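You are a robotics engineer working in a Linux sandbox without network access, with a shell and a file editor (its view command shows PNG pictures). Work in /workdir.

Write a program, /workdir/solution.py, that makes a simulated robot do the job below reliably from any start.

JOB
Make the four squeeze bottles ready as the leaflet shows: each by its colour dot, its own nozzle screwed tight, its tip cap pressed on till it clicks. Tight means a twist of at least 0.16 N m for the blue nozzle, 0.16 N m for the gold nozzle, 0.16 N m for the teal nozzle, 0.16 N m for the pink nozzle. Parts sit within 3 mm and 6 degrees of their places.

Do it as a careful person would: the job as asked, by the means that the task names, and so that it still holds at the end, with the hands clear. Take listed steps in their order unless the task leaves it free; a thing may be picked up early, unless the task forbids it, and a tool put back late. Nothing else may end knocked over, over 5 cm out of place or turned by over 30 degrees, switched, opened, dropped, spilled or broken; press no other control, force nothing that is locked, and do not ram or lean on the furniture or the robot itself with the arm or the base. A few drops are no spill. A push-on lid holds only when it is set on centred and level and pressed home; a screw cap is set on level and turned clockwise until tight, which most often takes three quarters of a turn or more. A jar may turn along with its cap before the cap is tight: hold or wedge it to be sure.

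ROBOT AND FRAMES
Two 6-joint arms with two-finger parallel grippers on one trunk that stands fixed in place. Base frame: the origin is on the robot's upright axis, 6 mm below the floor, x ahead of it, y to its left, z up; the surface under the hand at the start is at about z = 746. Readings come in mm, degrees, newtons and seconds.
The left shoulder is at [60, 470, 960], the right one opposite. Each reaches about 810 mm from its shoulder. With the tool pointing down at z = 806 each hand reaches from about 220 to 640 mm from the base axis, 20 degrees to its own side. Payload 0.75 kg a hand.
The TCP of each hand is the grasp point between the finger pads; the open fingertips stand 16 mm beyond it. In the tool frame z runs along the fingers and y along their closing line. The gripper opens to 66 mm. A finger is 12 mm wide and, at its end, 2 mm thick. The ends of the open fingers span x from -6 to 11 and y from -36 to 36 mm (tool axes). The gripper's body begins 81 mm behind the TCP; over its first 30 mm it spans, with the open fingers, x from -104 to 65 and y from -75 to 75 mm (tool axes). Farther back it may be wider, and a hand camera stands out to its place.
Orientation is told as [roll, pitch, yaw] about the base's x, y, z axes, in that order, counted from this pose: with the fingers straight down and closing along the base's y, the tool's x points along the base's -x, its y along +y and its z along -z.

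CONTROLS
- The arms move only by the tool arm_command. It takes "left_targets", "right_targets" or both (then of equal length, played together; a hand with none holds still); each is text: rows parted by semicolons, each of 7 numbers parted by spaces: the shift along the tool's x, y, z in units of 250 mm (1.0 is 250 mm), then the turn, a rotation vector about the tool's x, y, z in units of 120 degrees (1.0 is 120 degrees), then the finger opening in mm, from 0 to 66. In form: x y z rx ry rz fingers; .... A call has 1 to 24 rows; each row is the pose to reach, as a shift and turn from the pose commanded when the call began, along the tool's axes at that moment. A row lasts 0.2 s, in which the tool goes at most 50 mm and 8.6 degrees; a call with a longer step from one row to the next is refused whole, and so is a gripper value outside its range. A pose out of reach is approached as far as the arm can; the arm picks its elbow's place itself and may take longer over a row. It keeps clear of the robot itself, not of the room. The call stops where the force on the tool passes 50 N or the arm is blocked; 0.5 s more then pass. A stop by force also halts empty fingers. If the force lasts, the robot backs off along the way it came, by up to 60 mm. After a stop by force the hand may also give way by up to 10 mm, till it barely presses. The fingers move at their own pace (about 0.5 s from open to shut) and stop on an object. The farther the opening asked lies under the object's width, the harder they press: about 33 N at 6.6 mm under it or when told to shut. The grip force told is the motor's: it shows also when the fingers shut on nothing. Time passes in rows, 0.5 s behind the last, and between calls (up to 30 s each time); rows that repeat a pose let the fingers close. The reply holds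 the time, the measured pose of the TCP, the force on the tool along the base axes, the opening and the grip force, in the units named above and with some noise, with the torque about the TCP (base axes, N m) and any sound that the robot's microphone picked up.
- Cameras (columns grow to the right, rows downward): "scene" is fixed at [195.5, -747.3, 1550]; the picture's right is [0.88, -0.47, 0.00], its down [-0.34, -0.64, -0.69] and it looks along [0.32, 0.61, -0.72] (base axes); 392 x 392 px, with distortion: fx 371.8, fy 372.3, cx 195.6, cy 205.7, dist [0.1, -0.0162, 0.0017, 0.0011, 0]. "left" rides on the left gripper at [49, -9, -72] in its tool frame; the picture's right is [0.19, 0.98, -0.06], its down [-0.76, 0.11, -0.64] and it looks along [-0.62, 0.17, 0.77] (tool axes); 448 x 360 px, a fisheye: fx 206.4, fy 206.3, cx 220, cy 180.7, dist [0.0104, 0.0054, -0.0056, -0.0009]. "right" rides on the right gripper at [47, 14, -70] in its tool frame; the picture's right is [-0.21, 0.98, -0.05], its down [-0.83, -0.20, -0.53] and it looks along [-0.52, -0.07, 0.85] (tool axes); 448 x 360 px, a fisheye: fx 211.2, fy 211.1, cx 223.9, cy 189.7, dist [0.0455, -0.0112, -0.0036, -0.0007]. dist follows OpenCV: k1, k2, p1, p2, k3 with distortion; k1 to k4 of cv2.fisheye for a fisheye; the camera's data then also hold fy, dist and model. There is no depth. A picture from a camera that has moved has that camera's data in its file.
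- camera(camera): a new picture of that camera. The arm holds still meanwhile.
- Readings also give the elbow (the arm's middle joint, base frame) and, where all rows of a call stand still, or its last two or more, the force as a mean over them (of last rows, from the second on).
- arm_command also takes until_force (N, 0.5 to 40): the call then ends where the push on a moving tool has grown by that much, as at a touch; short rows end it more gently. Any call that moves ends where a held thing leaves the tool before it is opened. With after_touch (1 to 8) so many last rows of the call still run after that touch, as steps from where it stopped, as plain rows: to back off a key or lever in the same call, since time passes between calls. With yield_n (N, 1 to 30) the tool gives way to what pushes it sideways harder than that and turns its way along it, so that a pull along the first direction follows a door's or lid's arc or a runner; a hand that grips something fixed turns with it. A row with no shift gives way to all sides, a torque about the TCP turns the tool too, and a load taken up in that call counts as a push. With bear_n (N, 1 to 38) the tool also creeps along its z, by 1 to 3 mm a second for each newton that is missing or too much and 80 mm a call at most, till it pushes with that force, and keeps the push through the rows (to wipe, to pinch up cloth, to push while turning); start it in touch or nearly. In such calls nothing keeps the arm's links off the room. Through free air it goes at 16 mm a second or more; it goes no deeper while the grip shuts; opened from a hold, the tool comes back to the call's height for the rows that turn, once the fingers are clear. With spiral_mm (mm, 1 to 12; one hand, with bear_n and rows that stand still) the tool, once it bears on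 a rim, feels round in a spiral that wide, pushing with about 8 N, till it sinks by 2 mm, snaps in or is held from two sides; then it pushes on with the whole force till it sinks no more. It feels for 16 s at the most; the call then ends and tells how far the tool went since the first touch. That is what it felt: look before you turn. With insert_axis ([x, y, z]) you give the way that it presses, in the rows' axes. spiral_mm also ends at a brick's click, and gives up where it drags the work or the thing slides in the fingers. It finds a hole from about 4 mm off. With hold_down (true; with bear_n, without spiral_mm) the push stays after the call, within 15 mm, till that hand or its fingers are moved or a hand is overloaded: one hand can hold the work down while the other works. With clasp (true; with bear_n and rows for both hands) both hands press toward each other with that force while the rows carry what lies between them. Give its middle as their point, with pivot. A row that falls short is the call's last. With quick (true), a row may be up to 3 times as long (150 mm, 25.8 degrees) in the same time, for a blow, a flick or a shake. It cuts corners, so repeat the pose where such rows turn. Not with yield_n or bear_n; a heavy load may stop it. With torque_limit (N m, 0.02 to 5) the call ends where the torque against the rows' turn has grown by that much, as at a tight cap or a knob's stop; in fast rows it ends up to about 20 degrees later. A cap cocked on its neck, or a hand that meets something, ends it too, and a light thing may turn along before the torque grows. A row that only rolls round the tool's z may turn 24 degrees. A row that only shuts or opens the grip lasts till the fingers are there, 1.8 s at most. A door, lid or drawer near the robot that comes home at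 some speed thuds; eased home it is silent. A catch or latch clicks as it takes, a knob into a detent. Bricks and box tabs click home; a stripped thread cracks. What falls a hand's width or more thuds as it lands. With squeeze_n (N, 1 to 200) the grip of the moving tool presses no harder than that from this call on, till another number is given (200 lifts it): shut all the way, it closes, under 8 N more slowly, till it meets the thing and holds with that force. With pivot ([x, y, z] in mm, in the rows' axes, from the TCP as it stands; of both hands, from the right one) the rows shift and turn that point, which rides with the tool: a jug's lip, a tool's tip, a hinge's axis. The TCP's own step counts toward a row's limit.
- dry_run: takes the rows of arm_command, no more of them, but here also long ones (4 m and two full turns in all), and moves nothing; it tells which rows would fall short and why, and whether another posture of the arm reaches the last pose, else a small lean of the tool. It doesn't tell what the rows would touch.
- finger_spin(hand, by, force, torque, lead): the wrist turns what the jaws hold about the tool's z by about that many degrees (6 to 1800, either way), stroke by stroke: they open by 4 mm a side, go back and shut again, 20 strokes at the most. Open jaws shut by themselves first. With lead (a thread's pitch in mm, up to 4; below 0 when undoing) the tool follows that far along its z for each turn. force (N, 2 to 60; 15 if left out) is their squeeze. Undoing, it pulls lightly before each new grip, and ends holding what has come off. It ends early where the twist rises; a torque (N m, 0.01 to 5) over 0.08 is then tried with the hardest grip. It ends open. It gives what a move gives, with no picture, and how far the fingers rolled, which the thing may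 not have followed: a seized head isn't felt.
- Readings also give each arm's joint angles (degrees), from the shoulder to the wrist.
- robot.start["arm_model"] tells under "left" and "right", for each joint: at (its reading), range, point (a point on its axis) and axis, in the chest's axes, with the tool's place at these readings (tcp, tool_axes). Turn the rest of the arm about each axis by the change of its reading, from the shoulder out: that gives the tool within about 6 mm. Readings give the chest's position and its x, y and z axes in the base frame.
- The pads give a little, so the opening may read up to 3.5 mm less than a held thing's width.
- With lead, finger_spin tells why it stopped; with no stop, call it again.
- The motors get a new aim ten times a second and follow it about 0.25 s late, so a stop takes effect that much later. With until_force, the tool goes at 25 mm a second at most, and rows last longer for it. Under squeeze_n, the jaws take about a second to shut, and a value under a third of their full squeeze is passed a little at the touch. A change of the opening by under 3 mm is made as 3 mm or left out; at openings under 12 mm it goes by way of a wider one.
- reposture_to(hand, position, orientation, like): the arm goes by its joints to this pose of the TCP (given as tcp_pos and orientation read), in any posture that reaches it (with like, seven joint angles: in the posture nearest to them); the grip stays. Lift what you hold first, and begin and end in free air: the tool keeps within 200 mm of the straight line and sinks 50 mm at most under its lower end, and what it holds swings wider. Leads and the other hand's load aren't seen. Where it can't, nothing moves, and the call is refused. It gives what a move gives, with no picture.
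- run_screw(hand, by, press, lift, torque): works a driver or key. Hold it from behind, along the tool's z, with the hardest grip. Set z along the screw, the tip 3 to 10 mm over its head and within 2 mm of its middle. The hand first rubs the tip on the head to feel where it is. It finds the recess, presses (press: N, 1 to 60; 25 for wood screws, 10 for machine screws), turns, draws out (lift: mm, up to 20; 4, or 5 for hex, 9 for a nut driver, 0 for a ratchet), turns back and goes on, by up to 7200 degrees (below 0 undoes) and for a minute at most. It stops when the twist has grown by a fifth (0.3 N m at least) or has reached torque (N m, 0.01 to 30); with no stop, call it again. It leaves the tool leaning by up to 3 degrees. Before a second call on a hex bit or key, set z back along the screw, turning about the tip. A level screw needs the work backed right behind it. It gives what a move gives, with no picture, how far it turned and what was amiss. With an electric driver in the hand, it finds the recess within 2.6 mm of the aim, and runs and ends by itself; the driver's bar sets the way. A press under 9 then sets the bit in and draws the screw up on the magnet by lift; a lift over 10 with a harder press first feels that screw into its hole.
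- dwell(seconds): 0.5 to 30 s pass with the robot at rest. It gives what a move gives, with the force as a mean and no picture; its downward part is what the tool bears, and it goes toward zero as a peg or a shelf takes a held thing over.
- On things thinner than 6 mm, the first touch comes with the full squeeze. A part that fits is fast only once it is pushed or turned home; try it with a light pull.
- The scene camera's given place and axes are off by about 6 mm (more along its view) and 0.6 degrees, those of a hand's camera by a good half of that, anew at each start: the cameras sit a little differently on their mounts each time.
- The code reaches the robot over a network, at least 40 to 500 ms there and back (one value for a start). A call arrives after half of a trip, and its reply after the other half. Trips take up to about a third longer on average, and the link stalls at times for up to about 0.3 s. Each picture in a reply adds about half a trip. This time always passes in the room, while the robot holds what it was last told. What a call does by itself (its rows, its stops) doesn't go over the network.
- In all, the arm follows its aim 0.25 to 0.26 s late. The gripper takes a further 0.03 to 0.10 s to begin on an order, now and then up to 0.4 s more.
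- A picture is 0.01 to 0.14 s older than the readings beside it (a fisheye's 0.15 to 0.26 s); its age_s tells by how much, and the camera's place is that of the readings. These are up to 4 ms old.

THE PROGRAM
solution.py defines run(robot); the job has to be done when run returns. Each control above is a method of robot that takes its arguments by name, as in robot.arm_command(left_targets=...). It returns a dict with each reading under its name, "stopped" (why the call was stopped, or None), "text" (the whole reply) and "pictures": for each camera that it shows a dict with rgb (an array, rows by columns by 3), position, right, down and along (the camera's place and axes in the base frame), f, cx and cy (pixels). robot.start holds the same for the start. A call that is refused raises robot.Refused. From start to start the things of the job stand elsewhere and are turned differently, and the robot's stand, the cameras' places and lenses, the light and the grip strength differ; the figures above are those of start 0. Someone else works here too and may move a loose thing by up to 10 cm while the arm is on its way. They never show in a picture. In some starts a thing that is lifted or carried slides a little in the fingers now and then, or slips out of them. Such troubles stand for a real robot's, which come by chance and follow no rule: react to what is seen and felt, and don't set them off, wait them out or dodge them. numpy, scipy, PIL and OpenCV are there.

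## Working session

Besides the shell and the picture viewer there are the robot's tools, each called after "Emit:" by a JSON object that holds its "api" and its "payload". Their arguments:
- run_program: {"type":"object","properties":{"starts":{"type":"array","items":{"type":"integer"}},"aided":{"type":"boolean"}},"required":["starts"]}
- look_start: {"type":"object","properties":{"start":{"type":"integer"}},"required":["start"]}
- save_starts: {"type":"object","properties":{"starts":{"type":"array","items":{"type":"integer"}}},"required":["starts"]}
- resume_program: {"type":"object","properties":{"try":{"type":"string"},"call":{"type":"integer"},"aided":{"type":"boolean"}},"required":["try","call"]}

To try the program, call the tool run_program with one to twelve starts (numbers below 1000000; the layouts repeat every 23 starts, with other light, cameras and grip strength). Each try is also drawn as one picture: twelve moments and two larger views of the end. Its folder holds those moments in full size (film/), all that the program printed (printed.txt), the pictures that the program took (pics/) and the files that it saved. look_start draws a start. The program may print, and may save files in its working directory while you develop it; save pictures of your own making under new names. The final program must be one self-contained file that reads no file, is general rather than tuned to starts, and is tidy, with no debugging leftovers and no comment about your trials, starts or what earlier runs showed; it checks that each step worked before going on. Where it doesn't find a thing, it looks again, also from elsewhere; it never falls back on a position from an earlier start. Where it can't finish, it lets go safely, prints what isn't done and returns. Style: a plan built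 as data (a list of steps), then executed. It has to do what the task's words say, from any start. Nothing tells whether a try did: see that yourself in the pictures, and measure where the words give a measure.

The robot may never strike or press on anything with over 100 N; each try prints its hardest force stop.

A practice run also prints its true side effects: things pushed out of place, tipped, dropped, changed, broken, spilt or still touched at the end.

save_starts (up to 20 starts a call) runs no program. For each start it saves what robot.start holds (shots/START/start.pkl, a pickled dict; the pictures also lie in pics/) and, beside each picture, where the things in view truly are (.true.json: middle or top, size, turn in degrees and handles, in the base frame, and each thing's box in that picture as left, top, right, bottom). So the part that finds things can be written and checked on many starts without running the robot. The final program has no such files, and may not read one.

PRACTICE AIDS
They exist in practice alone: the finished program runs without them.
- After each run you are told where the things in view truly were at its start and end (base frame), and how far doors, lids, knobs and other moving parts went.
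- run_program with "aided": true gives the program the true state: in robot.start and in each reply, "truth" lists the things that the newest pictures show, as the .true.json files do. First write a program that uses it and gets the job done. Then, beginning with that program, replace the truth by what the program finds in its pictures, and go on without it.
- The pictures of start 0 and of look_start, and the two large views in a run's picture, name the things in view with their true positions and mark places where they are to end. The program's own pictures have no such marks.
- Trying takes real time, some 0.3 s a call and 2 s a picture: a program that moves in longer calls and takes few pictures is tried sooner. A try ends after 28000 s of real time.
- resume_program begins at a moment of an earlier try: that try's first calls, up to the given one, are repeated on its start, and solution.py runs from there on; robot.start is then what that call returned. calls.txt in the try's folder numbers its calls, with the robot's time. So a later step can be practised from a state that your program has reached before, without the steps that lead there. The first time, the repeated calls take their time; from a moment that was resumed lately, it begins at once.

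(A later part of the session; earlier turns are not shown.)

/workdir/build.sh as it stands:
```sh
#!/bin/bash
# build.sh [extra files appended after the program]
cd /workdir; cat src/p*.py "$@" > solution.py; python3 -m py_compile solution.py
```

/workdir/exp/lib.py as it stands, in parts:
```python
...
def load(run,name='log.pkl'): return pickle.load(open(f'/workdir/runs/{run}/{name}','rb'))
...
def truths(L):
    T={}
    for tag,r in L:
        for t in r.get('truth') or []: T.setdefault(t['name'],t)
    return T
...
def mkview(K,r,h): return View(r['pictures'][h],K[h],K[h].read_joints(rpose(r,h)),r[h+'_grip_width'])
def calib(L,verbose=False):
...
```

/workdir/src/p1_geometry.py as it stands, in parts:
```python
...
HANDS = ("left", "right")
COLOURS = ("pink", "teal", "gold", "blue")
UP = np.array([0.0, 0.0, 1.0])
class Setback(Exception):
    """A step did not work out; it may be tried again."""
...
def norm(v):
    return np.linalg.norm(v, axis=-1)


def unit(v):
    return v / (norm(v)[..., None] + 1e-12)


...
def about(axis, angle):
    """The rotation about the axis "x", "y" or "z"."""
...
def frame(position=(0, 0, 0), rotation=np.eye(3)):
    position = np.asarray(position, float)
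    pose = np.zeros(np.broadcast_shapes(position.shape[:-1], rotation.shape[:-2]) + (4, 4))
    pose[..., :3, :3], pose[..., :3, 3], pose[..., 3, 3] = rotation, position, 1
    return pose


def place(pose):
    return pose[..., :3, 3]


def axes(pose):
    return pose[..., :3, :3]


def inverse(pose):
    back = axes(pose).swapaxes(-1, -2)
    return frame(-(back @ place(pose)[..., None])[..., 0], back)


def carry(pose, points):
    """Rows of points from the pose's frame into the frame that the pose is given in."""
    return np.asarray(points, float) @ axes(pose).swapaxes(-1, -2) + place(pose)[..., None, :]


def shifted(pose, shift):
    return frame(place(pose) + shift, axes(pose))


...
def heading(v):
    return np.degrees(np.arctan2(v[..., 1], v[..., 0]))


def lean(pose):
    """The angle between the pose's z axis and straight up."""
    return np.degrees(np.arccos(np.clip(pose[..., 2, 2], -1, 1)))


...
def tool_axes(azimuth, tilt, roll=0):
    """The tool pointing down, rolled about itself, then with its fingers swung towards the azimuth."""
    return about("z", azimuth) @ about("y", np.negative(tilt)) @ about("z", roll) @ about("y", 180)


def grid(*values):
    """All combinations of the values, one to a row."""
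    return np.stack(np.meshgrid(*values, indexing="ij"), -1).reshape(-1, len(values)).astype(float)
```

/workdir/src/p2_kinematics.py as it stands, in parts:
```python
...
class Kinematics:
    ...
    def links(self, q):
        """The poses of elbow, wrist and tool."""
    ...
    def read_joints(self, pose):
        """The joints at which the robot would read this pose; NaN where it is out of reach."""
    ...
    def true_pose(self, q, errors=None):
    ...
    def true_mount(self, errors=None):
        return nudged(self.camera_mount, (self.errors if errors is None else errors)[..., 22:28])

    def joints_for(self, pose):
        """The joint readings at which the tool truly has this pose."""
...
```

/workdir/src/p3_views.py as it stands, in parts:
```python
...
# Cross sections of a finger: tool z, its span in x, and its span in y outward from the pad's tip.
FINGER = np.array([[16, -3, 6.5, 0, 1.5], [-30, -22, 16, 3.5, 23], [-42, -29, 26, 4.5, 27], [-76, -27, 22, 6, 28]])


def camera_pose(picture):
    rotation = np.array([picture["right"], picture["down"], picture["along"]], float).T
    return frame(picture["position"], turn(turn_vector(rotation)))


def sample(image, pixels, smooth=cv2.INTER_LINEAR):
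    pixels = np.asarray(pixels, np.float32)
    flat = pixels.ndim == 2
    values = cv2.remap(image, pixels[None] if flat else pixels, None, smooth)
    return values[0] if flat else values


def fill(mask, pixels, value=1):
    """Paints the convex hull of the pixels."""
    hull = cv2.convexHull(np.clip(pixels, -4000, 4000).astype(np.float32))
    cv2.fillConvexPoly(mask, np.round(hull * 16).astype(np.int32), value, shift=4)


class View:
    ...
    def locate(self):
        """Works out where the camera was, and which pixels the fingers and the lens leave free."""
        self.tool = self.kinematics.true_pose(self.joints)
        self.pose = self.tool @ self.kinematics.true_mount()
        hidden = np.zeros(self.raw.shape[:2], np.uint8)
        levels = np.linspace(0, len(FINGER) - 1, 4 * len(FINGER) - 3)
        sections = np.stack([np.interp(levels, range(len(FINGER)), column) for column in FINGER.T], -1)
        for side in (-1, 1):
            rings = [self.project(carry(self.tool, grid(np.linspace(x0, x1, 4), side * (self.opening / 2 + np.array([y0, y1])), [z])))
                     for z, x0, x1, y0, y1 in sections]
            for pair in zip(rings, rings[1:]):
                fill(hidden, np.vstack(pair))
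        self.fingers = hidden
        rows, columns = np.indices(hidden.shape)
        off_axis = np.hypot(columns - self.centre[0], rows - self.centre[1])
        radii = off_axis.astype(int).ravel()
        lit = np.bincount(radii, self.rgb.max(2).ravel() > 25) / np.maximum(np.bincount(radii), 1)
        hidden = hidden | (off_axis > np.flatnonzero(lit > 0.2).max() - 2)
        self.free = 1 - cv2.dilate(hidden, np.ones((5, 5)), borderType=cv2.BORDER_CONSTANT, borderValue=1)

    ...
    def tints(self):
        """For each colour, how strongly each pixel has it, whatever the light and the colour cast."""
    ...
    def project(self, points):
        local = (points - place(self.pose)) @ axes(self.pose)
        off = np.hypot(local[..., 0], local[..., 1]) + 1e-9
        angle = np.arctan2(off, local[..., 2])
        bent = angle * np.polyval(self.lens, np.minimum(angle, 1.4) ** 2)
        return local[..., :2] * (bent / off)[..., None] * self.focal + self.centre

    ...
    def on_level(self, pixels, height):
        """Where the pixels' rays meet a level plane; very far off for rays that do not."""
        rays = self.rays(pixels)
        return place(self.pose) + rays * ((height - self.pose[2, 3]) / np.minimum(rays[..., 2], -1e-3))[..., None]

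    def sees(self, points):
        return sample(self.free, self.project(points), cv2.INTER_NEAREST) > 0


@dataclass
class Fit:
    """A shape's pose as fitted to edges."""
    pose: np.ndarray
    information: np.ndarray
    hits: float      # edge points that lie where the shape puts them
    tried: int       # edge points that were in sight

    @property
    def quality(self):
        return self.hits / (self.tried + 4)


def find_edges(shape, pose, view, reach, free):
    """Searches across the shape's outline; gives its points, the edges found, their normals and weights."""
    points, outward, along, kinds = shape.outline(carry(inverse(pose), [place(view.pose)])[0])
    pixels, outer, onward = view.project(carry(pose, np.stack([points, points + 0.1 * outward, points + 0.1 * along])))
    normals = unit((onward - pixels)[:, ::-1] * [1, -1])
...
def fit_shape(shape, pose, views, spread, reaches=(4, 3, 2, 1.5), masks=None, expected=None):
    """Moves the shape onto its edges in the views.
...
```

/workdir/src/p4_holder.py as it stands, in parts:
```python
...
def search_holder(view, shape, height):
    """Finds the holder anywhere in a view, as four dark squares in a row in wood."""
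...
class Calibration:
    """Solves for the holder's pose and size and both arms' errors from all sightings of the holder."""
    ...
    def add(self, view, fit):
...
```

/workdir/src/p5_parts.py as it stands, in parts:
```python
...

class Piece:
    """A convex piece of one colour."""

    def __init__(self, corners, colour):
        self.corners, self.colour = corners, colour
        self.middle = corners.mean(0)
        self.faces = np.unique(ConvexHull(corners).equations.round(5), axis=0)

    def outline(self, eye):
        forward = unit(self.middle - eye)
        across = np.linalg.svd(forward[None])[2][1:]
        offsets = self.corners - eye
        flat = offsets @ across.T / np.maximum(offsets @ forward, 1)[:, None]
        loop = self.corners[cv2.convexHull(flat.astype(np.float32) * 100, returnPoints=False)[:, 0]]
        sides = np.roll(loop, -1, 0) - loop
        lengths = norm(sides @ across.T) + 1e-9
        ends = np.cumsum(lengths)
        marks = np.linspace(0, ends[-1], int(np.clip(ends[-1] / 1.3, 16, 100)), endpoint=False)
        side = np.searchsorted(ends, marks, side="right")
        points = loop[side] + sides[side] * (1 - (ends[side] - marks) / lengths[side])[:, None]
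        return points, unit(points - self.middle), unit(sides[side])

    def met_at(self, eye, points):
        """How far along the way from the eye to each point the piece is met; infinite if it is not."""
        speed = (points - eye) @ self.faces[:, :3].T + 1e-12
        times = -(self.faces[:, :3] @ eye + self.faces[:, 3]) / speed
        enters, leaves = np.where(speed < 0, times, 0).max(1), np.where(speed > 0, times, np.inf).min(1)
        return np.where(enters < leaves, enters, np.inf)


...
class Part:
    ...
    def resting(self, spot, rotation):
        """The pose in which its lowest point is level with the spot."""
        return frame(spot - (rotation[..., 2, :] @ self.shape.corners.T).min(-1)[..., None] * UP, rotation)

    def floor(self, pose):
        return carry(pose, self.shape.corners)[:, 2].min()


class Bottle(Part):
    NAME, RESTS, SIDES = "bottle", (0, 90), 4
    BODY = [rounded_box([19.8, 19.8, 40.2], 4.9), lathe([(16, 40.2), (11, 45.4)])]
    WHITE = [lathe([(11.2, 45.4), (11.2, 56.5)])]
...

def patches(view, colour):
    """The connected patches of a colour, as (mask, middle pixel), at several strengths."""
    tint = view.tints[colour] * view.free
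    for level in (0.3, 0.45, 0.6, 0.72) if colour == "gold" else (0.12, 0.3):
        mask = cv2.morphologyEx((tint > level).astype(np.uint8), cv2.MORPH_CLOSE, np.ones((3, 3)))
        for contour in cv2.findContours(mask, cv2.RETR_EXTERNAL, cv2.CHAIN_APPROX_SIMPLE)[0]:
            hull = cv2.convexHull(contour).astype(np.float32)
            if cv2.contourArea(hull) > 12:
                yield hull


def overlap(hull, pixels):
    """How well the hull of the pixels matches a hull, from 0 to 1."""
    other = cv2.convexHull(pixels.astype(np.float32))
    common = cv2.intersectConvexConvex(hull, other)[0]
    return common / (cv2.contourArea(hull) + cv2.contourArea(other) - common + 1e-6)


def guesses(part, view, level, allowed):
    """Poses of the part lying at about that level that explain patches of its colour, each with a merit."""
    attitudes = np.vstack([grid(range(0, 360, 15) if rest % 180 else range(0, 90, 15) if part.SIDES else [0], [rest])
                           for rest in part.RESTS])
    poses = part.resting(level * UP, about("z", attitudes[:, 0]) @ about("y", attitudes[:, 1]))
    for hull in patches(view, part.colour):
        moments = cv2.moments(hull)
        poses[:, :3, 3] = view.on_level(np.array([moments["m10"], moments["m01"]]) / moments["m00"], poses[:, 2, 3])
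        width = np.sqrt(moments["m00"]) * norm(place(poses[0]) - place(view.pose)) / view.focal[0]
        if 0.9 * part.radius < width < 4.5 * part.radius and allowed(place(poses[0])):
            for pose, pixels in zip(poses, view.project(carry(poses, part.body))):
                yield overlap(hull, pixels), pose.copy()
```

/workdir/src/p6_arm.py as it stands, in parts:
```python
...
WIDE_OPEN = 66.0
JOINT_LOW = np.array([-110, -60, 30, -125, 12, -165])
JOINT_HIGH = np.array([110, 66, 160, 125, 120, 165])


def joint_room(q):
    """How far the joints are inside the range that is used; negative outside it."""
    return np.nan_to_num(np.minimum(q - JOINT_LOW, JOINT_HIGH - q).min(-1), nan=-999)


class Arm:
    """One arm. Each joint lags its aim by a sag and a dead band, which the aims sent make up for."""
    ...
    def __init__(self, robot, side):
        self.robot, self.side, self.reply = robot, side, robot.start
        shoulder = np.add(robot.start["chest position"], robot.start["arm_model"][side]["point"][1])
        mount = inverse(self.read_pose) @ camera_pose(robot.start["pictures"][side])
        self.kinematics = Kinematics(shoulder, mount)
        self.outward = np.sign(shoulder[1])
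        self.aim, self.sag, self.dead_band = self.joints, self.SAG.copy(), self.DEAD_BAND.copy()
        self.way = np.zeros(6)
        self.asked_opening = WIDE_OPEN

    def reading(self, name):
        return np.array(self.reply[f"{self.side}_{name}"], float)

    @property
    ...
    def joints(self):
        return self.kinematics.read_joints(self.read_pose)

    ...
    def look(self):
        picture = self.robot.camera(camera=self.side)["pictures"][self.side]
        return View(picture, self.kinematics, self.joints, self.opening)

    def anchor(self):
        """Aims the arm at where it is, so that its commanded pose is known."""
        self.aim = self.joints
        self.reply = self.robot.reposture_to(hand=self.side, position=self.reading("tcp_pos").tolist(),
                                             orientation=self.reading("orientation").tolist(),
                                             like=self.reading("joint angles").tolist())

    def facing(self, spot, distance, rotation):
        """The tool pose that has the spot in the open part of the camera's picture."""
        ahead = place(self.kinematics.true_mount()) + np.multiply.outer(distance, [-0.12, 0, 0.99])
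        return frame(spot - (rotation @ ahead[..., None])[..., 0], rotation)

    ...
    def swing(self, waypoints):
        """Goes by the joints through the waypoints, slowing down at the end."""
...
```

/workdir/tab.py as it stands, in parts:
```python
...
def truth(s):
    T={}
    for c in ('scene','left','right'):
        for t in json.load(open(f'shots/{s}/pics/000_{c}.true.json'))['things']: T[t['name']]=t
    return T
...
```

```bash
cd /workdir && python3 - <<'E'
s=open('src/p5_parts.py').read()
i=s.index('def patches(')
s=s[:i]+'''def patches(view, colour):
    """The hulls of the patches of a colour, at several strengths, each with its middle."""
    tint = view.tints[colour] * view.free
    for level in (0.3, 0.45, 0.6, 0.72) if colour == "gold" else (0.12, 0.3):
        mask = cv2.morphologyEx((tint > level).astype(np.uint8), cv2.MORPH_CLOSE, np.ones((3, 3)))
        for contour in cv2.findContours(mask, cv2.RETR_EXTERNAL, cv2.CHAIN_APPROX_SIMPLE)[0]:
            hull = cv2.convexHull(contour).astype(np.float32)
            moments = cv2.moments(hull)
            if moments["m00"] > 12:
                yield hull, np.array([moments["m10"], moments["m01"]]) / moments["m00"]


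def overlap(hull, pixels):
    """How well the hull of the pixels matches a hull, from 0 to 1."""
    other = cv2.convexHull(pixels.astype(np.float32))
    common = cv2.intersectConvexConvex(hull, other)[0]
    return common / (cv2.contourArea(hull) + cv2.contourArea(other) - common + 1e-6)


def leads(part, views, masks, level, allowed):
    """Where patches of its colour suggest that the part lies: for each such place, its likeliest poses."""
    attitudes = np.vstack([grid(range(0, 360, 15) if rest % 180 else range(0, 90, 15) if part.SIDES else [0], [rest])
                           for rest in part.RESTS])
    poses = part.resting(level * UP, about("z", attitudes[:, 0]) @ about("y", attitudes[:, 1]))
    hints = []
    for view, mask in zip(views, masks):
        for hull, middle in patches(view, part.colour):
            spots = view.on_level(middle, poses[:, 2, 3])
            width = np.sqrt(cv2.contourArea(hull)) * norm(spots[0] - place(view.pose)) / view.focal[0]
            if 0.9 < width / part.radius < 4.5 and mask[int(middle[1]), int(middle[0])] and allowed(spots[0]):
                merits = np.array([overlap(hull, pixels) for pixels in view.project(carry(frame(spots, axes(poses)), part.body))])
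                hints.append((merits, spots, view))
    groups = []
    for merits, spots, view in sorted((hint for hint in hints if hint[0].max() > 0.45), key=lambda hint: -hint[0].max()):
        for centre, group in groups:
            if norm(spots - centre).min() < 10 + part.radius:
                group.setdefault(view, (merits ** 4, spots))
                break
        else:
            groups.append((spots[merits.argmax()], {view: (merits ** 4, spots)}))
    found = []
    for _, group in groups:
        merits, spots = map(np.array, zip(*group.values()))
        spots = np.sum(spots * merits[..., None], 0) / merits.sum(0)[:, None]
        found.append((merits.sum(0).max(), frame(spots, axes(poses))[np.argsort(-merits.sum(0))]))
    return [likely for _, likely in sorted(found, key=lambda lead: -lead[0])]


def distinct(poses, count):
    """The first few poses whose axes point different ways."""
    kept = []
    for pose in poses:
        if all(pose[:3, 2] @ other[:3, 2] < 0.8 for other in kept):
            kept.append(pose)
    return kept[:count]


'''
open('src/p5_parts.py','w').write(s)
E
cat > exp/t15.py <<'E'
from lib import *
def unhidden(view,things):
    m=view.free.copy()
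    for P in things: fill(m,view.project(P),0)
    return m
for run in sys.argv[1:]:
    L=load(run); K,C=calib(L); S=C.shape.scale; T=truths(L); off=place(C.pose)-T['squeeze bottle holder']['centre']-[0,0,20*S]
    A=[mkview(K,r,list(r['pictures'])[0]) for tag,r in L if tag in('view','survey')]; print(run,len(A)); parts=[]
    HP=carry(C.pose,grid([-140*S,140*S],[-50*S,50*S],[0,-40*S]))
    for kind,nm in ((Bottle,'squeeze bottle'),(Nozzle,'nozzle'),(Cap,'tip cap')):
        for c in COLOURS:
            p=kind(c,S); t=time.time(); tr=np.array(T[c+' '+nm]['centre'])+off
            M=[unhidden(v,[HP]+[carry(o.pose,o.shape.corners) for o in parts if o.colour==c]) for v in A]
            LL=leads(p,A,M,C.table+4.5,lambda s:185<s[0]<820 and abs(s[1])<720); out=[]
            for P in LL[:3]:
                s=place(P[0]); V=sorted([v for v in A if v.sees(s[None])[0]],key=lambda v:norm(place(v.pose)-s))[:4]
                MM=[unhidden(v,[carry(o.pose,o.shape.corners) for o in parts if norm(place(o.pose)-place(v.pose))<norm(s-place(v.pose))]) for v in V]
                f=max((fit_shape(p.shape,g,V,[8,8,5,12,12,20],(6,4,2.5,1.5),MM) for g in distinct(P,4)),key=lambda f:f.hits)
                X=carry(f.pose,[[0,0,(p.foot+p.top)/2]])[0]
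                out.append((f.quality,f,'%.2f/%d d%.0f l%.0f'%(f.quality,f.hits,norm(X-tr),lean(f.pose))))
            if out: p.pose=max(out,key=lambda o:o[0])[1].pose; parts.append(p)
            print(p,T[c+' '+nm]['tilt'],len(LL),'%.1fs'%(time.time()-t),[o[2] for o in out])
E
cd exp && python3 t15.py 010_start8 006_start12 006_start20
```

```text
010_start8 30
pink bottle 0 3 0.6s ['0.75/350 d1 l0', '0.17/97 d103 l82', '0.02/12 d298 l89']
teal bottle 0 2 0.3s ['0.78/396 d2 l0', '0.17/88 d43 l91']
gold bottle 0 8 0.4s ['0.76/367 d1 l0', '0.14/84 d691 l87', '0.21/118 d699 l95']
blue bottle 0 1 0.2s ['0.73/429 d2 l0']
pink nozzle 90 13 0.4s ['0.69/259 d2 l88', '0.19/71 d357 l105', '0.17/67 d141 l102']
teal nozzle 90 7 0.4s ['0.77/333 d1 l91', '0.19/75 d356 l120', '0.12/44 d141 l86']
gold nozzle 90 12 0.5s ['0.76/304 d2 l89', '0.12/54 d218 l90', '0.17/63 d136 l92']
blue nozzle 90 6 0.4s ['0.75/320 d1 l89', '0.15/64 d280 l102', '0.13/53 d201 l104']
pink tip cap 90 21 0.2s ['0.00/0 d211 l90', '0.00/0 d216 l90', '0.00/0 d414 l90']
teal tip cap 90 10 0.2s ['0.87/154 d1 l89', '0.21/40 d544 l80', '0.16/26 d495 l23']
gold tip cap 90 12 0.2s ['0.64/122 d1 l89', '0.21/36 d451 l162', '0.28/53 d337 l46']
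blue tip cap 90 11 0.2s ['0.89/171 d1 l89', '0.04/7 d437 l3', '0.13/23 d495 l74']
006_start12 46
pink bottle 0 6 0.6s ['0.43/255 d27 l4', '0.72/362 d2 l0', '0.16/98 d68 l86']
teal bottle 0 2 0.3s ['0.75/391 d1 l0', '0.10/45 d98 l84']
gold bottle 0 17 0.6s ['0.73/405 d1 l0', '0.28/154 d538 l87', '0.14/80 d382 l83']
blue bottle 0 1 0.2s ['0.74/363 d2 l0']
pink nozzle 90 7 0.4s ['0.56/240 d2 l88', '0.10/41 d359 l103', '0.12/48 d322 l85']
teal nozzle 90 9 0.4s ['0.74/236 d3 l86', '0.40/171 d561 l92', '0.11/45 d490 l75']
gold nozzle 90 20 0.6s ['0.62/218 d2 l92', '0.15/60 d203 l98', '0.15/49 d201 l106']
blue nozzle 90 8 0.4s ['0.79/316 d1 l88', '0.15/55 d302 l82', '0.12/50 d308 l74']
pink tip cap 90 20 0.2s ['0.74/137 d1 l91', '0.11/1 d237 l90', '0.00/0 d566 l90']
teal tip cap 90 16 0.2s ['0.76/138 d1 l92', '0.11/19 d380 l106', '0.25/44 d486 l80']
gold tip cap 90 41 0.4s ['0.63/121 d3 l88', '0.12/21 d447 l53', '0.23/39 d590 l43']
blue tip cap 90 13 0.2s ['0.93/172 d1 l87', '0.00/0 d476 l90', '0.11/18 d456 l100']
006_start20 46
pink bottle 0 7 0.6s ['0.13/74 d58 l83', '0.12/69 d97 l88', '0.06/35 d167 l95']
teal bottle 0 5 0.4s ['0.50/292 d2 l2', '0.65/378 d1 l0', '0.09/38 d148 l107']
gold bottle 0 9 0.5s ['0.68/339 d2 l0', '0.22/87 d556 l100', '0.44/177 d520 l87']
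blue bottle 0 6 0.4s ['0.19/105 d32 l1', '0.61/279 d1 l1', '0.07/41 d151 l93']
pink nozzle 90 13 0.4s ['0.14/58 d320 l91', '0.50/180 d3 l96', '0.12/41 d875 l30']
teal nozzle 16 3 0.4s ['0.54/218 d2 l15', '0.12/46 d344 l107', '0.17/76 d213 l117']
gold nozzle 90 13 0.5s ['0.55/231 d2 l84', '0.18/73 d236 l119', '0.18/78 d281 l105']
blue nozzle 90 4 0.4s ['0.66/264 d3 l89', '0.23/98 d14 l106', '0.20/76 d342 l93']
pink tip cap 90 13 0.2s ['0.08/15 d450 l165', '0.31/46 d440 l63', '0.24/47 d502 l101']
teal tip cap 90 5 0.2s ['0.66/113 d2 l108', '0.56/102 d538 l78', '0.25/44 d499 l76']
gold tip cap 90 15 0.3s ['0.65/119 d2 l97', '0.25/49 d385 l4', '0.25/39 d440 l62']
blue tip cap 90 9 0.2s ['0.76/145 d2 l95', '0.17/34 d395 l114', '0.09/15 d390 l93']
```

```bash
cd /workdir && python3 - <<'E'
s=open('src/p3_views.py').read()
s=s.replace('''def camera_pose(picture):''','''def finger_rings(opening, side, levels):
    """Points round a finger at each of the levels along the tool's z."""
    sections = np.stack([np.interp(levels, FINGER[::-1, 0], column) for column in FINGER[::-1].T], -1)
    return np.array([grid(np.linspace(x0, x1, 4), side * (opening / 2 + np.array([y0, y1])), [z]) for z, x0, x1, y0, y1 in sections])


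def camera_pose(picture):''')
a=s.index("        levels = np.linspace(0, len(FINGER)"); b=s.index("            for pair in zip(rings")
s=s[:a]+'''        for side in (-1, 1):
            rings = self.project(carry(self.tool, finger_rings(self.opening, side, FINGER_LEVELS)))
'''+s[b:]
s=s.replace('''[-76, -27, 22, 6, 28]])
''','''[-76, -27, 22, 6, 28]])
FINGER_LEVELS = (16, 11, 5, -2, -10, -20, -30, -42, -53, -64, -76)
''')
s=s.replace('''    def sees(self, points):
        return sample(self.free, self.project(points), cv2.INTER_NEAREST) > 0
''','''    def sees(self, points, mask=None):
        return sample(self.free if mask is None else mask, self.project(points), cv2.INTER_NEAREST) > 0

    def without(self, clouds):
        """The free pixels, less those that the hulls of the point clouds cover."""
        mask = self.free.copy()
        for points in clouds:
            ahead = unit(points - place(self.pose)) @ self.pose[:3, 2] > 0.1
            if ahead.sum() > 2:
                fill(mask, self.project(points[ahead]), 0)
        return mask
''')
open('src/p3_views.py','w').write(s)

s=open('src/p5_parts.py').read()
s=s.replace('''class Piece:''','''@dataclass
class Block:
    """A box, with the edges along its z axis rounded, that stands for a thing to keep clear of."""
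    pose: np.ndarray
    half: np.ndarray
    rounding: float = 3.0

    def cloud(self, count=2):
        return carry(self.pose, self.half * grid(*[np.linspace(-1, 1, count)] * 3))

    def distance(self, points):
        x, y, end = np.moveaxis(np.abs((points - place(self.pose)) @ axes(self.pose)) - self.half, -1, 0)
        side = np.hypot(np.maximum(x + self.rounding, 0), np.maximum(y + self.rounding, 0)) - self.rounding
        return np.where((side > 0) & (end > 0), np.hypot(side, end), np.maximum(side, end))


class Piece:''')
s=s.replace('''    def outline(self, eye):
        forward =''','''    def block(self, pose):
        low, high = self.corners.min(0), self.corners.max(0)
        rounding = (np.sqrt(2) * high[0] - norm(self.corners[:, :2]).max()) / (np.sqrt(2) - 1)
        return Block(pose @ frame((low + high) / 2), (high - low) / 2, rounding)

    def outline(self, eye):
        forward =''')
open('src/p5_parts.py','w').write(s)

s=open('src/p6_arm.py').read()
s=s.replace('''def joint_room(q):
    """How far the joints are inside the range that is used; negative outside it."""
    return np.nan_to_num(np.minimum(q - JOINT_LOW, JOINT_HIGH - q).min(-1), nan=-999)
''','''# Balls (x, y, z, radius; tool axes) that cover the gripper's rail, camera, bracket, motor and wrist.
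GRIPPER_BALLS = np.vstack([grid([-15, 5], np.linspace(-65, 65, 10), [-87], [15]),
                           grid([25, 40, 55], [-13, 0, 13], [-83], [14]),
                           grid([-50, -66, -82, -98], [-10, 10], [-112], [19]),
                           grid([-50, -75, -95], [0], [-125], [24]),
                           grid([0], [0], [-125, -150, -175, -200], [40])])


def joint_room(q):
    """How far the joints are inside the range that is used, the bracket clear of the forearm; else negative."""
    forearm = -(about("y", q[..., 4]) @ about("z", q[..., 5]))[..., 2, :]
    bracket = np.degrees(np.arccos(forearm @ [-0.8, 0, 0.59])) - 28
    return np.nan_to_num(np.minimum(np.minimum(q - JOINT_LOW, JOINT_HIGH - q).min(-1), bracket), nan=-999)


def joint_travel(q, other):
    return norm((q - other) * [1, 1, 0.7, 0.5, 0.5, 0.3])
''')
s=s.replace('''JOINT_HIGH = np.array([110, 66, 160, 125, 120, 165])


''','''JOINT_HIGH = np.array([110, 68, 165, 150, 122, 168])

''').replace("JOINT_LOW = np.array([-110, -60, 30, -125, 12, -165])","JOINT_LOW = np.array([-110, -60, 30, -150, 12, -168])")
s=s.replace('''        self.asked_opening = WIDE_OPEN

''','''        self.asked_opening = WIDE_OPEN
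        self.home = self.kinematics.read_joints(frame([330, shoulder[1], 1020], tool_axes(0, 0)))
        self.load, self.grip = None, None      # the part in the hand, and its pose in the tool's frame

''')
s=s.replace('''    def anchor(self):''','''    def balls(self, q, opening):
        """Centres and radii of balls that cover fingers, gripper and forearm, for each row of joints."""
        fingers = np.vstack([finger_rings(opening, side, FINGER_LEVELS).reshape(-1, 3) for side in (-1, 1)])
        forearm = carry(self.kinematics.links(q)[1], grid([0], [0], [-40, -80, -120, -160]))
        centres = np.concatenate([carry(self.kinematics.true_pose(q), np.vstack([fingers, GRIPPER_BALLS[:, :3]])), forearm], 1)
        return centres, np.r_[np.zeros(len(fingers)), GRIPPER_BALLS[:, 3], np.full(4, 36)]

    def anchor(self):''')
open('src/p6_arm.py','w').write(s)
E
cat > src/p7_scene.py <<'E'
# ------------------------------------------------------------------------------------------------
# What is known about the table and the things on it
# ------------------------------------------------------------------------------------------------

BOARD = 9.0
MAP_CORNER, MAP_CELL, MAP_SIZE = np.array([150, -750]), 3, (250, 500)
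ROBOT_BLOCKS = [Block(frame([-20, 0, 770]), np.array([202, 592, 66])),
                Block(frame([60, 470, 900]), np.array([80, 80, 90]), 80),
                Block(frame([60, -470, 900]), np.array([80, 80, 90]), 80)]


def stereo_points(view, other):
    """The corners seen in two views from nearby places, in space."""
    greys = [cv2.cvtColor(each.raw, cv2.COLOR_RGB2GRAY) for each in (view, other)]
    greys = [cv2.addWeighted(grey, 1.5, cv2.GaussianBlur(grey, (0, 0), 8), -1.5, 128) for grey in greys]
    corners = cv2.goodFeaturesToTrack(greys[0], 600, 0.02, 4, mask=cv2.erode(view.free, np.ones((13, 13))))
    if corners is None:
        return np.zeros((0, 3))
    rays = view.rays(corners[:, 0])
    guess = other.project(place(view.pose) + 450 * rays).astype(np.float32)[:, None]
    moved, tracked, _ = cv2.calcOpticalFlowPyrLK(*greys, corners, guess, winSize=(11, 11), maxLevel=2,
                                                 flags=cv2.OPTFLOW_USE_INITIAL_FLOW)
    second, base = other.rays(moved[:, 0]), place(other.pose) - place(view.pose)
    normal = np.cross(rays, second)
    depth = np.sum(np.cross(base, second) * normal, 1) / (norm(normal) ** 2 + 1e-12)
    return (place(view.pose) + depth[:, None] * rays)[(tracked[:, 0] > 0) & (np.abs(unit(normal) @ base) < 4) & (depth > 100)]


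def find_leaflet(points, table):
    """A block for the printed sheet that leans back on its stand, from points in space; None if there is none."""
    points = points[(np.abs(points - [800, 0, table + 160]) < [350, 650, 150]).all(1)]
    best = (25, None)
    for rotation in about("z", np.arange(-60, 60.0))[:, None] @ about("y", np.arange(10, 45, 2)):
        for depths, each in zip(rotation[..., 0] @ points.T, rotation):
            counts, _ = np.histogram(depths, np.arange(-700, 1400, 5))
            counts = counts[1:] + counts[:-1]
            if counts.max() > best[0]:
                best = (counts.max(), each, 5 * counts.argmax() - 695)
    if best[1] is None:
        return None
    _, rotation, depth = best
    local = points @ rotation
    local = local[np.abs(local[:, 0] - depth) < 8]
    local = local[(norm(local[:, None] - local) < 40).sum(1) > 3]
    depth = np.median(local[:, 0])
    low = np.array([depth, local[:, 1].min() - 30, (table - depth * rotation[2, 0]) / rotation[2, 2]])
    high = np.array([depth + 120, local[:, 1].max() + 30, local[:, 2].max() + 30])
    return Block(frame(rotation @ (low + high) / 2, rotation), (high - low) / 2)


class Scene:
    def __init__(self, arms):
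        self.arms = arms
        self.holder = Calibration([arm.kinematics for arm in arms])
        self.parts, self.leaflet = {}, None
        self.relief = np.full(MAP_SIZE, 115.0)     # until the parts are found, a bottle may stand anywhere
        self.flat = np.zeros(MAP_SIZE)

    @property
    def table(self):
        return self.holder.table

    @staticmethod
    def cells(points):
        index = np.clip(np.round((points[..., :2] - MAP_CORNER) / MAP_CELL), 0, np.subtract(MAP_SIZE, 1)).astype(int)
        return index[..., 0], index[..., 1]

    def ground(self, points):
        return self.table + self.relief[self.cells(points)]

    def holder_block(self):
        shape = self.holder.shape
        return Block(shifted(self.holder.pose, -shape.height / 2 * UP), shape.half + [2, 2, shape.height / 2])

    def blocks(self, without=()):
        held = [arm.load for arm in self.arms]
        blocks = [piece.block(part.pose) for part in self.parts.values() for piece in part.shape.pieces
                  if part.pose is not None and part not in without and part not in held]
        if self.holder.pose is not None and self.holder not in without:
            blocks.append(self.holder_block())
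        return blocks + ROBOT_BLOCKS + ([self.leaflet] if self.leaflet else [])

    def clearance(self, arm, q, opening, without=(), floor_error=0.0, laden=False):
        """How far the hand stays from everything, up to 40 mm, for each row of joints."""
        centres, radii = arm.balls(q, opening)
        if laden and arm.load:
            balls = arm.load.balls()
            centres = np.concatenate([centres, carry(arm.kinematics.true_pose(q) @ arm.grip, balls[:, :3])], 1)
            radii = np.r_[radii, balls[:, 3]]
        above = centres[..., 2] - radii - self.ground(centres) - floor_error
        room = np.minimum((above + 8 * ((above > 0) & (radii == 0))).min(1), 40)     # fingers may graze the table
        hands = [Block(other.pose @ frame([-22, 0, -110]), np.array([92, 78, 130])) for other in self.arms if other is not arm]
        middle = centres.mean(1)
        spread = (norm(centres - middle[:, None]) + radii).max(1)
        for block in self.blocks(without) + hands:
            near = block.distance(middle) - spread < room
            low = (centres[near, :, 2] - radii < block.cloud()[:, 2].max() + 40).any(0)
            room[near] = np.minimum(room[near], (block.distance(centres[near][:, low]) - radii[low]).min(1, initial=40))
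        return room

    def map_ground(self, views):
        """Tells the wooden boards from the grey table, and notes how far each spot is from a step."""
        spots = grid(*[corner + MAP_CELL * np.arange(size) for corner, size in zip(MAP_CORNER, MAP_SIZE)], [self.table + BOARD])
        spots = spots.reshape(*MAP_SIZE, 3)
        votes, weights = np.zeros(MAP_SIZE), np.zeros(MAP_SIZE)
        for view in views:
            weight = view.sees(spots, view.without(block.cloud(5) for block in self.blocks())) * (300 / norm(spots - place(view.pose))) ** 4
            votes += weight * np.sign(sample(view.tints["gold"], view.project(spots)) - 0.12)
            weights += weight
        wood = cv2.morphologyEx((votes > 0).astype(np.uint8), cv2.MORPH_OPEN, np.ones((7, 7)))
        boards = np.zeros(MAP_SIZE, np.uint8)
        for contour in cv2.findContours(wood, cv2.RETR_EXTERNAL, cv2.CHAIN_APPROX_SIMPLE)[0]:
            if cv2.contourArea(contour) * MAP_CELL ** 2 > 100 ** 2:
                fill(boards, cv2.boxPoints(cv2.minAreaRect(contour)))
        self.relief = BOARD * boards
        even = (cv2.morphologyEx(boards, cv2.MORPH_GRADIENT, np.ones((3, 3))) == 0) & (cv2.dilate(weights, np.ones((15, 15))) > 0.1)
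        self.flat = MAP_CELL * cv2.distanceTransform(even.astype(np.uint8), cv2.DIST_L2, 5)

    def open_to(self, view, spot, without):
        """The pixels in which nothing known stands in front of the spot."""
        eye = place(view.pose)
        clouds = [carry(part.pose, piece.corners) for part in self.parts.values() for piece in part.shape.pieces
                  if part not in without and part.pose is not None and norm(place(part.pose) - eye) < norm(spot - eye)]
        if self.holder not in without and self.holder_block().distance(np.linspace(eye, spot, 20)).min() < 45:
            clouds.append(self.holder_block().cloud(5))
        return view.without(clouds)

    def search(self, part, views, allowed=lambda spot: True):
        """The best fit of a loose part to the views, if it is good enough."""
        same = [carry(other.pose, 1.1 * other.shape.corners) for other in self.parts.values()
                if other.colour == part.colour and other is not part and other.pose is not None]
        fixed = [self.holder_block().cloud(5)] + ([self.leaflet.cloud(7)[:49]] if self.leaflet else [])
        fits = []
        for likely in leads(part, views, [view.without(same + fixed) for view in views], self.table + BOARD / 2,
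                            lambda spot: 170 < spot[0] < 880 and abs(spot[1]) < 750 and allowed(spot))[:8]:
            spot = place(likely[0])
            nearest = sorted((view for view in views if view.sees(spot[None])[0]), key=lambda view: norm(place(view.pose) - spot))
            masks = {view: self.open_to(view, spot, [part]) for view in nearest[:8]}
            used = [view for view in masks if view.sees(spot[None], masks[view])[0]][:4]
            if len(used) > 1:
                fits.append(max((fit_shape(part.shape, pose, used, [8, 8, 5, 12, 12, 20], (8, 5, 3, 2, 1.5), [masks[view] for view in used])
                                 for pose in distinct(likely, 5)), key=lambda fit: fit.hits))
        fits = [fit for fit in fits if fit.quality > 0.42 and -5 < part.floor(fit.pose) - self.table < BOARD + 6]
        return max(fits, key=lambda fit: fit.quality, default=None)


E
python3 - <<'E'
s=open('/workdir/src/p5_parts.py').read()
s=s.replace('''        return carry(pose, self.shape.corners)[:, 2].min()
''','''        return carry(pose, self.shape.corners)[:, 2].min()

    def balls(self):
        """Balls (x, y, z, radius) along its axis that cover it."""
        return grid([0], [0], np.linspace(self.foot + 0.6 * self.radius, self.top - 0.6 * self.radius, 5), [1.3 * self.radius])
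''')
open('/workdir/src/p5_parts.py','w').write(s)
E
cat > src/p8_looking.py <<'E'
# ------------------------------------------------------------------------------------------------
# Getting about and looking
# ------------------------------------------------------------------------------------------------

class Scout:
    """Takes the hands safely to where they are wanted, and keeps the scene up to date through their cameras."""

    def __init__(self, robot):
        self.arms = [Arm(robot, side) for side in HANDS]
        self.scene = Scene(self.arms)

    def route(self, arm, goal):
        """Joint waypoints to the goal, raised at either end as far as it takes to stay clear."""
        start, best = arm.joints, (-np.inf, None)
        raised = np.array([[0, -lift, 0, 0, 0, 0] for lift in (0, 6, 12, 20, 32, 48)])
        ways = [[start + raised[a], goal + raised[b], goal] for a, b in sorted(itertools.product(range(len(raised)), repeat=2), key=sum)]
        ways += [[start + lift, np.r_[(start[0] + goal[0]) / 2, arm.home[1:]], goal + lift, goal] for lift in raised]
        for way in ways:
            path = np.vstack([np.linspace(a, b, int(joint_travel(a, b) / 1.5) + 2) for a, b in zip([start] + way, way)])
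            room = self.scene.clearance(arm, path, arm.opening, laden=True)
            needed = np.minimum(np.minimum(room[0] + joint_travel(path, start), room[-1] + joint_travel(path, goal)) - 2, 25)
            margin = min((room - needed).min(), joint_room(path).min() - min(joint_room(path[[0, -1]]).min(), 0) + 3)
            if margin >= 0:
                return way
            best = max(best, (min(room.min(), margin + 25), way), key=lambda option: option[0])
        if best[0] < 0:
            raise Setback(f"there is no clear way for the {arm.side} arm")
        return best[1]

    def go(self, arm, goal):
        """Takes one arm to the joints, after parking the other."""
        for other in self.arms:
            if other is not arm and joint_travel(other.joints, other.home) > 5:
                other.swing(self.route(other, other.home))
        arm.swing(self.route(arm, goal))

    def viewpoints(self, arm, points, distance, without):
        """Joints from which the camera has all the points in sight, with the camera's offset from them for each."""
        spot, sample_view = points.mean(0), arm.look()
        azimuth, tilt, roll, away = grid(range(0, 360, 30), (8, 22, 36, 50, 62), range(0, 360, 45), distance * np.array([1, 1.35, 1.9])).T
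        poses = arm.facing(spot, away, tool_axes(azimuth, tilt, roll))
        q = arm.kinematics.joints_for(poses)
        good = (joint_room(q) > 4) & sample_view.sees(carry(sample_view.tool @ inverse(poses), points)).all(1)
        q, offsets = q[good], place(poses[good] @ arm.kinematics.true_mount()) - spot
        sight = spot + np.linspace(0.1, 1, 14)[:, None, None] * offsets
        good = np.min([block.distance(sight) for block in self.scene.blocks(without)], (0, 1)) > 6
        good &= self.scene.clearance(arm, q, arm.opening, laden=True) > 20
        return q[good], offsets[good]

    def overview(self, arm):
        """Pictures from high up of all of the table that the arm gets over."""
        views = []
        for x, y in [(300, 560), (480, 560), (660, 560), (660, 380), (480, 380), (280, 380), (280, 190), (480, 190),
                     (660, 190), (620, 0), (520, -130), (450, 0), (290, 0)]:
            spot = np.array([x, y * arm.outward, self.scene.table])
            rotations = tool_axes(heading(spot - arm.kinematics.shoulder), np.arange(-6, 66, 3))
            q = arm.kinematics.joints_for(np.concatenate([arm.facing(spot, away, rotations) for away in (290, 360, 430)]))
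            q = q[joint_room(q) > 8]
            q = q[self.scene.clearance(arm, q, arm.opening) > 30]
            if len(q):
                self.go(arm, q[0])
                views.append(arm.look())
        return views

    def look_ahead(self, arm):
        """Pairs of pictures of the far side of the table."""
        views = []
        for y in (330, 280, 230, 180):
            self.go(arm, arm.kinematics.joints_for(frame([450, y * arm.outward, 1000], tool_axes(-30 * arm.outward, 58))))
            views.append(arm.look())
        return views

    def sight_holder(self, views):
        holder = self.scene.holder
        for view in views:
            view.locate()
            fit = search_holder(view, holder.shape, holder.table + holder.shape.height)
            if fit:
                holder.add(view, fit)

    def calibrate(self, arm, count=8):
        """Looks at the holder in postures that differ as much as can be."""
        holder, views = self.scene.holder, []
        q, offsets = self.viewpoints(arm, carry(holder.pose, holder.shape.half * grid(np.linspace(-1, 1, 7), [-1, 1], [0])), 220, [holder])
        novelty = np.full(len(q), 200.0)
        chosen = []
        while len(chosen) < min(count, len(q)):
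            chosen.append(q[np.argmax(novelty / norm(offsets))])
            novelty = np.minimum(novelty, norm((q - chosen[-1]) * [2, 1, 1, 1, 1, 0.5]))
        while chosen:
            self.go(arm, chosen.pop(joint_travel(np.array(chosen), arm.joints).argmin()))
            views.append(arm.look())
            self.sight_holder(views[-1:])
        return views

    def place_leaflet(self, series):
        points = []
        for views in series:
            for view in views:
                view.locate()
            points += [stereo_points(*pair) for pair in zip(views, views[1:])]
        self.scene.leaflet = find_leaflet(np.vstack(points), self.scene.table)

    def survey(self):
        """Calibrates both arms and finds the holder, the leaflet, the boards and the parts."""
        scene, ahead, views = self.scene, [], []
        for arm in self.arms:
            arm.anchor()
        for arm in self.arms:
            ahead.append(self.look_ahead(arm))
            self.place_leaflet(ahead)
            views += self.overview(arm)
        self.sight_holder(views)
        if scene.holder.pose is None:
            raise Setback("the holder is not to be seen")
        for arm in self.arms[::-1]:
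            views += self.calibrate(arm)
        self.place_leaflet(ahead)
        for view in views:
            view.locate()
        scene.parts = {(kind, colour): kind(colour, scene.holder.shape.scale) for kind in (Bottle, Nozzle, Cap) for colour in COLOURS}
        for part in 2 * list(scene.parts.values()):
            fit = scene.search(part, views)
            part.pose = fit and fit.pose
        scene.map_ground(views)


E
cat > exp/dev.py <<'E'
import pickle as _pk, time as _time, traceback as _tb, sys as _sys
np.set_printoptions(precision=2,suppress=True,linewidth=200)
class Logged:
    def __init__(s,r): s._r=r; s.start=r.start; s.Refused=r.Refused; s.state=dict(r.start); s.log=[('start',r.start)]; s.n=0; s.truth={t['name']:t for t in r.start.get('truth',[])}; s.moves=[]
    def __getattr__(s,k):
        if k.startswith('__'): raise AttributeError(k)
        f=getattr(s._r,k)
        def g(**kw):
            r=f(**kw); s.n+=1; s.state.update(r); s.truth.update({t['name']:t for t in r.get('truth',[])})
            if k=='camera': s.log.append((_sys._getframe(2).f_code.co_name,dict(s.state,n=s.n)))
            else: s.moves.append((s.n,k,kw,{a:b for a,b in r.items() if a not in('truth','pictures')}))
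            return r
        return g
    def save(s): _pk.dump(s.log,open('log.pkl','wb')); _pk.dump(s.moves,open('moves.pkl','wb'))
def tname(p): return str(p).replace('bottle','squeeze bottle')
def gauge(robot,sc): return place(sc.holder.pose)-robot.truth['squeeze bottle holder']['centre']-[0,0,20*sc.holder.shape.scale]
def terr(robot,sc,p,pose=None):
    pose=p.pose if pose is None else pose
    if pose is None: return 'NONE'
    t=robot.truth.get(tname(p))
    if t is None: return '?'
    return '%s l%.0f/%d'%(np.round(carry(pose,[[0,0,(p.foot+p.top)/2]])[0]-gauge(robot,sc)-t['centre']).astype(int),lean(pose),t['tilt'])
E
cat > exp/e2.py <<'E'
def run(robot):
    robot=Logged(robot)
    try:
        S=Scout(robot); S.survey(); sc=S.scene
        print('n',robot.n,len(sc.holder.sightings),gauge(robot,sc),sc.leaflet and (place(sc.leaflet.pose).round(),sc.leaflet.half.round()))
        print([terr(robot,sc,p) for p in sc.parts.values()])
    finally: robot.save()
E
./build.sh exp/dev.py exp/e2.py
```

```text
(no output)
```

Emit:
{"api": "run_program", "payload": {"starts": [5], "aided": true}}

```text
start 5: the program crashed; ended at 19 s after 12 calls; force stops 0; side effects: none; picture: runs/011_start5/film.png
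truly, at the start (base frame, mm): squeeze bottle holder middle [467.0, -100.0, 769.0], turned -93.0 degrees; blue squeeze bottle middle [509.0, 341.0, 807.0], turned -178.0 degrees; gold squeeze bottle middle [608.0, 135.0, 807.0], turned 152.0 degrees; teal squeeze bottle middle [407.0, 131.0, 797.0], turned -53.0 degrees; pink squeeze bottle middle [549.0, 200.0, 807.0], turned 22.0 degrees; blue nozzle middle [462.0, -557.0, 773.0], turned 78.0 degrees; gold nozzle middle [437.0, -435.0, 773.0], turned 49.0 degrees; teal nozzle middle [508.0, -457.0, 773.0], turned -179.0 degrees; pink nozzle middle [543.0, -369.0, 773.0], turned 131.0 degrees; blue tip cap middle [257.0, -300.0, 755.0], turned 39.0 degrees; gold tip cap middle [297.0, -454.0, 765.0], turned 66.0 degrees; teal tip cap middle [334.0, -327.0, 765.0], turned -98.0 degrees; pink tip cap middle [341.0, -457.0, 765.0], turned 34.0 degrees; nozzle board middle [428.0, -430.0, 754.0], turned -103.0 degrees; bottle board middle [576.0, 216.0, 754.0], turned -118.0 degrees
truly, at the end (base frame, mm): squeeze bottle holder middle [467.0, -100.0, 769.0], turned -93.0 degrees; blue squeeze bottle middle [509.0, 341.0, 807.0], turned -178.0 degrees; gold squeeze bottle middle [608.0, 135.0, 807.0], turned 152.0 degrees; teal squeeze bottle middle [407.0, 131.0, 797.0], turned -53.0 degrees; pink squeeze bottle middle [549.0, 200.0, 807.0], turned 22.0 degrees; blue nozzle middle [462.0, -557.0, 773.0], turned 78.0 degrees; gold nozzle middle [437.0, -435.0, 773.0], turned 49.0 degrees; teal nozzle middle [508.0, -457.0, 773.0], turned -179.0 degrees; pink nozzle middle [543.0, -369.0, 773.0], turned 131.0 degrees; blue tip cap middle [257.0, -300.0, 755.0], turned 39.0 degrees; gold tip cap middle [297.0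, -454.0, 765.0], turned 66.0 degrees; teal tip cap middle [334.0, -327.0, 765.0], turned -98.0 degrees; pink tip cap middle [341.0, -457.0, 765.0], turned 34.0 degrees; bottle board middle [576.0, 216.0, 754.0], turned -118.0 degrees; nozzle board middle [428.0, -430.0, 754.0], turned -103.0 degrees
Traceback (most recent call last):
  File "solution.py", line 1139, in run
    S=Scout(robot); S.survey(); sc=S.scene
                    ~~~~~~~~^^
  File "solution.py", line 1097, in survey
    self.place_leaflet(ahead)
    ~~~~~~~~~~~~~~~~~~^^^^^^^
  File "solution.py", line 1087, in place_leaflet
    points += [stereo_points(*pair) for pair in zip(views, views[1:])]
               ~~~~~~~~~~~~~^^^^^^^
  File "solution.py", line 861, in stereo_points
    moved, tracked, _ = cv2.calcOpticalFlowPyrLK(*greys, corners, guess, winSize=(11, 11), maxLevel=2,
                        ~~~~~~~~~~~~~~~~~~~~~~~~^^^^^^^^^^^^^^^^^^^^^^^^^^^^^^^^^^^^^^^^^^^^^^^^^^^^^^
cv2.error: OpenCV(4.12.0) :-1: error: (-5:Bad argument) in function 'calcOpticalFlowPyrLK'
> Overload resolution failed:
>  - Layout of the output array nextPts is incompatible with cv::Mat
>  - Expected Ptr<cv::UMat> for argument 'nextPts'
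```

```bash
cd /workdir && wc -l src/*.py && sed -i 's/450 \* rays).astype(np.float32)\[:, None\]/450 * rays).astype(np.float32, order="C")[:, None]/' src/p7_scene.py && ./build.sh exp/dev.py exp/e2.py
```

```text
  121 src/p1_geometry.py
   70 src/p2_kinematics.py
  170 src/p3_views.py
  128 src/p4_holder.py
  198 src/p5_parts.py
  153 src/p6_arm.py
  146 src/p7_scene.py
  127 src/p8_looking.py
 1113 total
```

Emit:
{"api": "run_program", "payload": {"starts": [5], "aided": true}}

```text
start 5: the program crashed; ended at 19 s after 12 calls; force stops 0; side effects: none; picture: runs/012_start5/film.png
truly, at the start (base frame, mm): squeeze bottle holder middle [467.0, -100.0, 769.0], turned -93.0 degrees; blue squeeze bottle middle [509.0, 341.0, 807.0], turned -178.0 degrees; gold squeeze bottle middle [608.0, 135.0, 807.0], turned 152.0 degrees; teal squeeze bottle middle [407.0, 131.0, 797.0], turned -53.0 degrees; pink squeeze bottle middle [549.0, 200.0, 807.0], turned 22.0 degrees; blue nozzle middle [462.0, -557.0, 773.0], turned 78.0 degrees; gold nozzle middle [437.0, -435.0, 773.0], turned 49.0 degrees; teal nozzle middle [508.0, -457.0, 773.0], turned -179.0 degrees; pink nozzle middle [543.0, -369.0, 773.0], turned 131.0 degrees; blue tip cap middle [257.0, -300.0, 755.0], turned 39.0 degrees; gold tip cap middle [297.0, -454.0, 765.0], turned 66.0 degrees; teal tip cap middle [334.0, -327.0, 765.0], turned -98.0 degrees; pink tip cap middle [341.0, -457.0, 765.0], turned 34.0 degrees; nozzle board middle [428.0, -430.0, 754.0], turned -103.0 degrees; bottle board middle [576.0, 216.0, 754.0], turned -118.0 degrees
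truly, at the end (base frame, mm): squeeze bottle holder middle [467.0, -100.0, 769.0], turned -93.0 degrees; blue squeeze bottle middle [509.0, 341.0, 807.0], turned -178.0 degrees; gold squeeze bottle middle [608.0, 135.0, 807.0], turned 152.0 degrees; teal squeeze bottle middle [407.0, 131.0, 797.0], turned -53.0 degrees; pink squeeze bottle middle [549.0, 200.0, 807.0], turned 22.0 degrees; blue nozzle middle [462.0, -557.0, 773.0], turned 78.0 degrees; gold nozzle middle [437.0, -435.0, 773.0], turned 49.0 degrees; teal nozzle middle [508.0, -457.0, 773.0], turned -179.0 degrees; pink nozzle middle [543.0, -369.0, 773.0], turned 131.0 degrees; blue tip cap middle [257.0, -300.0, 755.0], turned 39.0 degrees; gold tip cap middle [297.0, -454.0, 765.0], turned 66.0 degrees; teal tip cap middle [334.0, -327.0, 765.0], turned -98.0 degrees; pink tip cap middle [341.0, -457.0, 765.0], turned 34.0 degrees; bottle board middle [576.0, 216.0, 754.0], turned -118.0 degrees; nozzle board middle [428.0, -430.0, 754.0], turned -103.0 degrees
Traceback (most recent call last):
  File "solution.py", line 1139, in run
    S=Scout(robot); S.survey(); sc=S.scene
                    ~~~~~~~~^^
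  File "solution.py", line 1097, in survey
    self.place_leaflet(ahead)
    ~~~~~~~~~~~~~~~~~~^^^^^^^
  File "solution.py", line 1087, in place_leaflet
    points += [stereo_points(*pair) for pair in zip(views, views[1:])]
               ~~~~~~~~~~~~~^^^^^^^
  File "solution.py", line 861, in stereo_points
    moved, tracked, _ = cv2.calcOpticalFlowPyrLK(*greys, corners, guess, winSize=(11, 11), maxLevel=2,
                        ~~~~~~~~~~~~~~~~~~~~~~~~^^^^^^^^^^^^^^^^^^^^^^^^^^^^^^^^^^^^^^^^^^^^^^^^^^^^^^
cv2.error: OpenCV(4.12.0) :-1: error: (-5:Bad argument) in function 'calcOpticalFlowPyrLK'
> Overload resolution failed:
>  - Layout of the output array nextPts is incompatible with cv::Mat
>  - Expected Ptr<cv::UMat> for argument 'nextPts'
```

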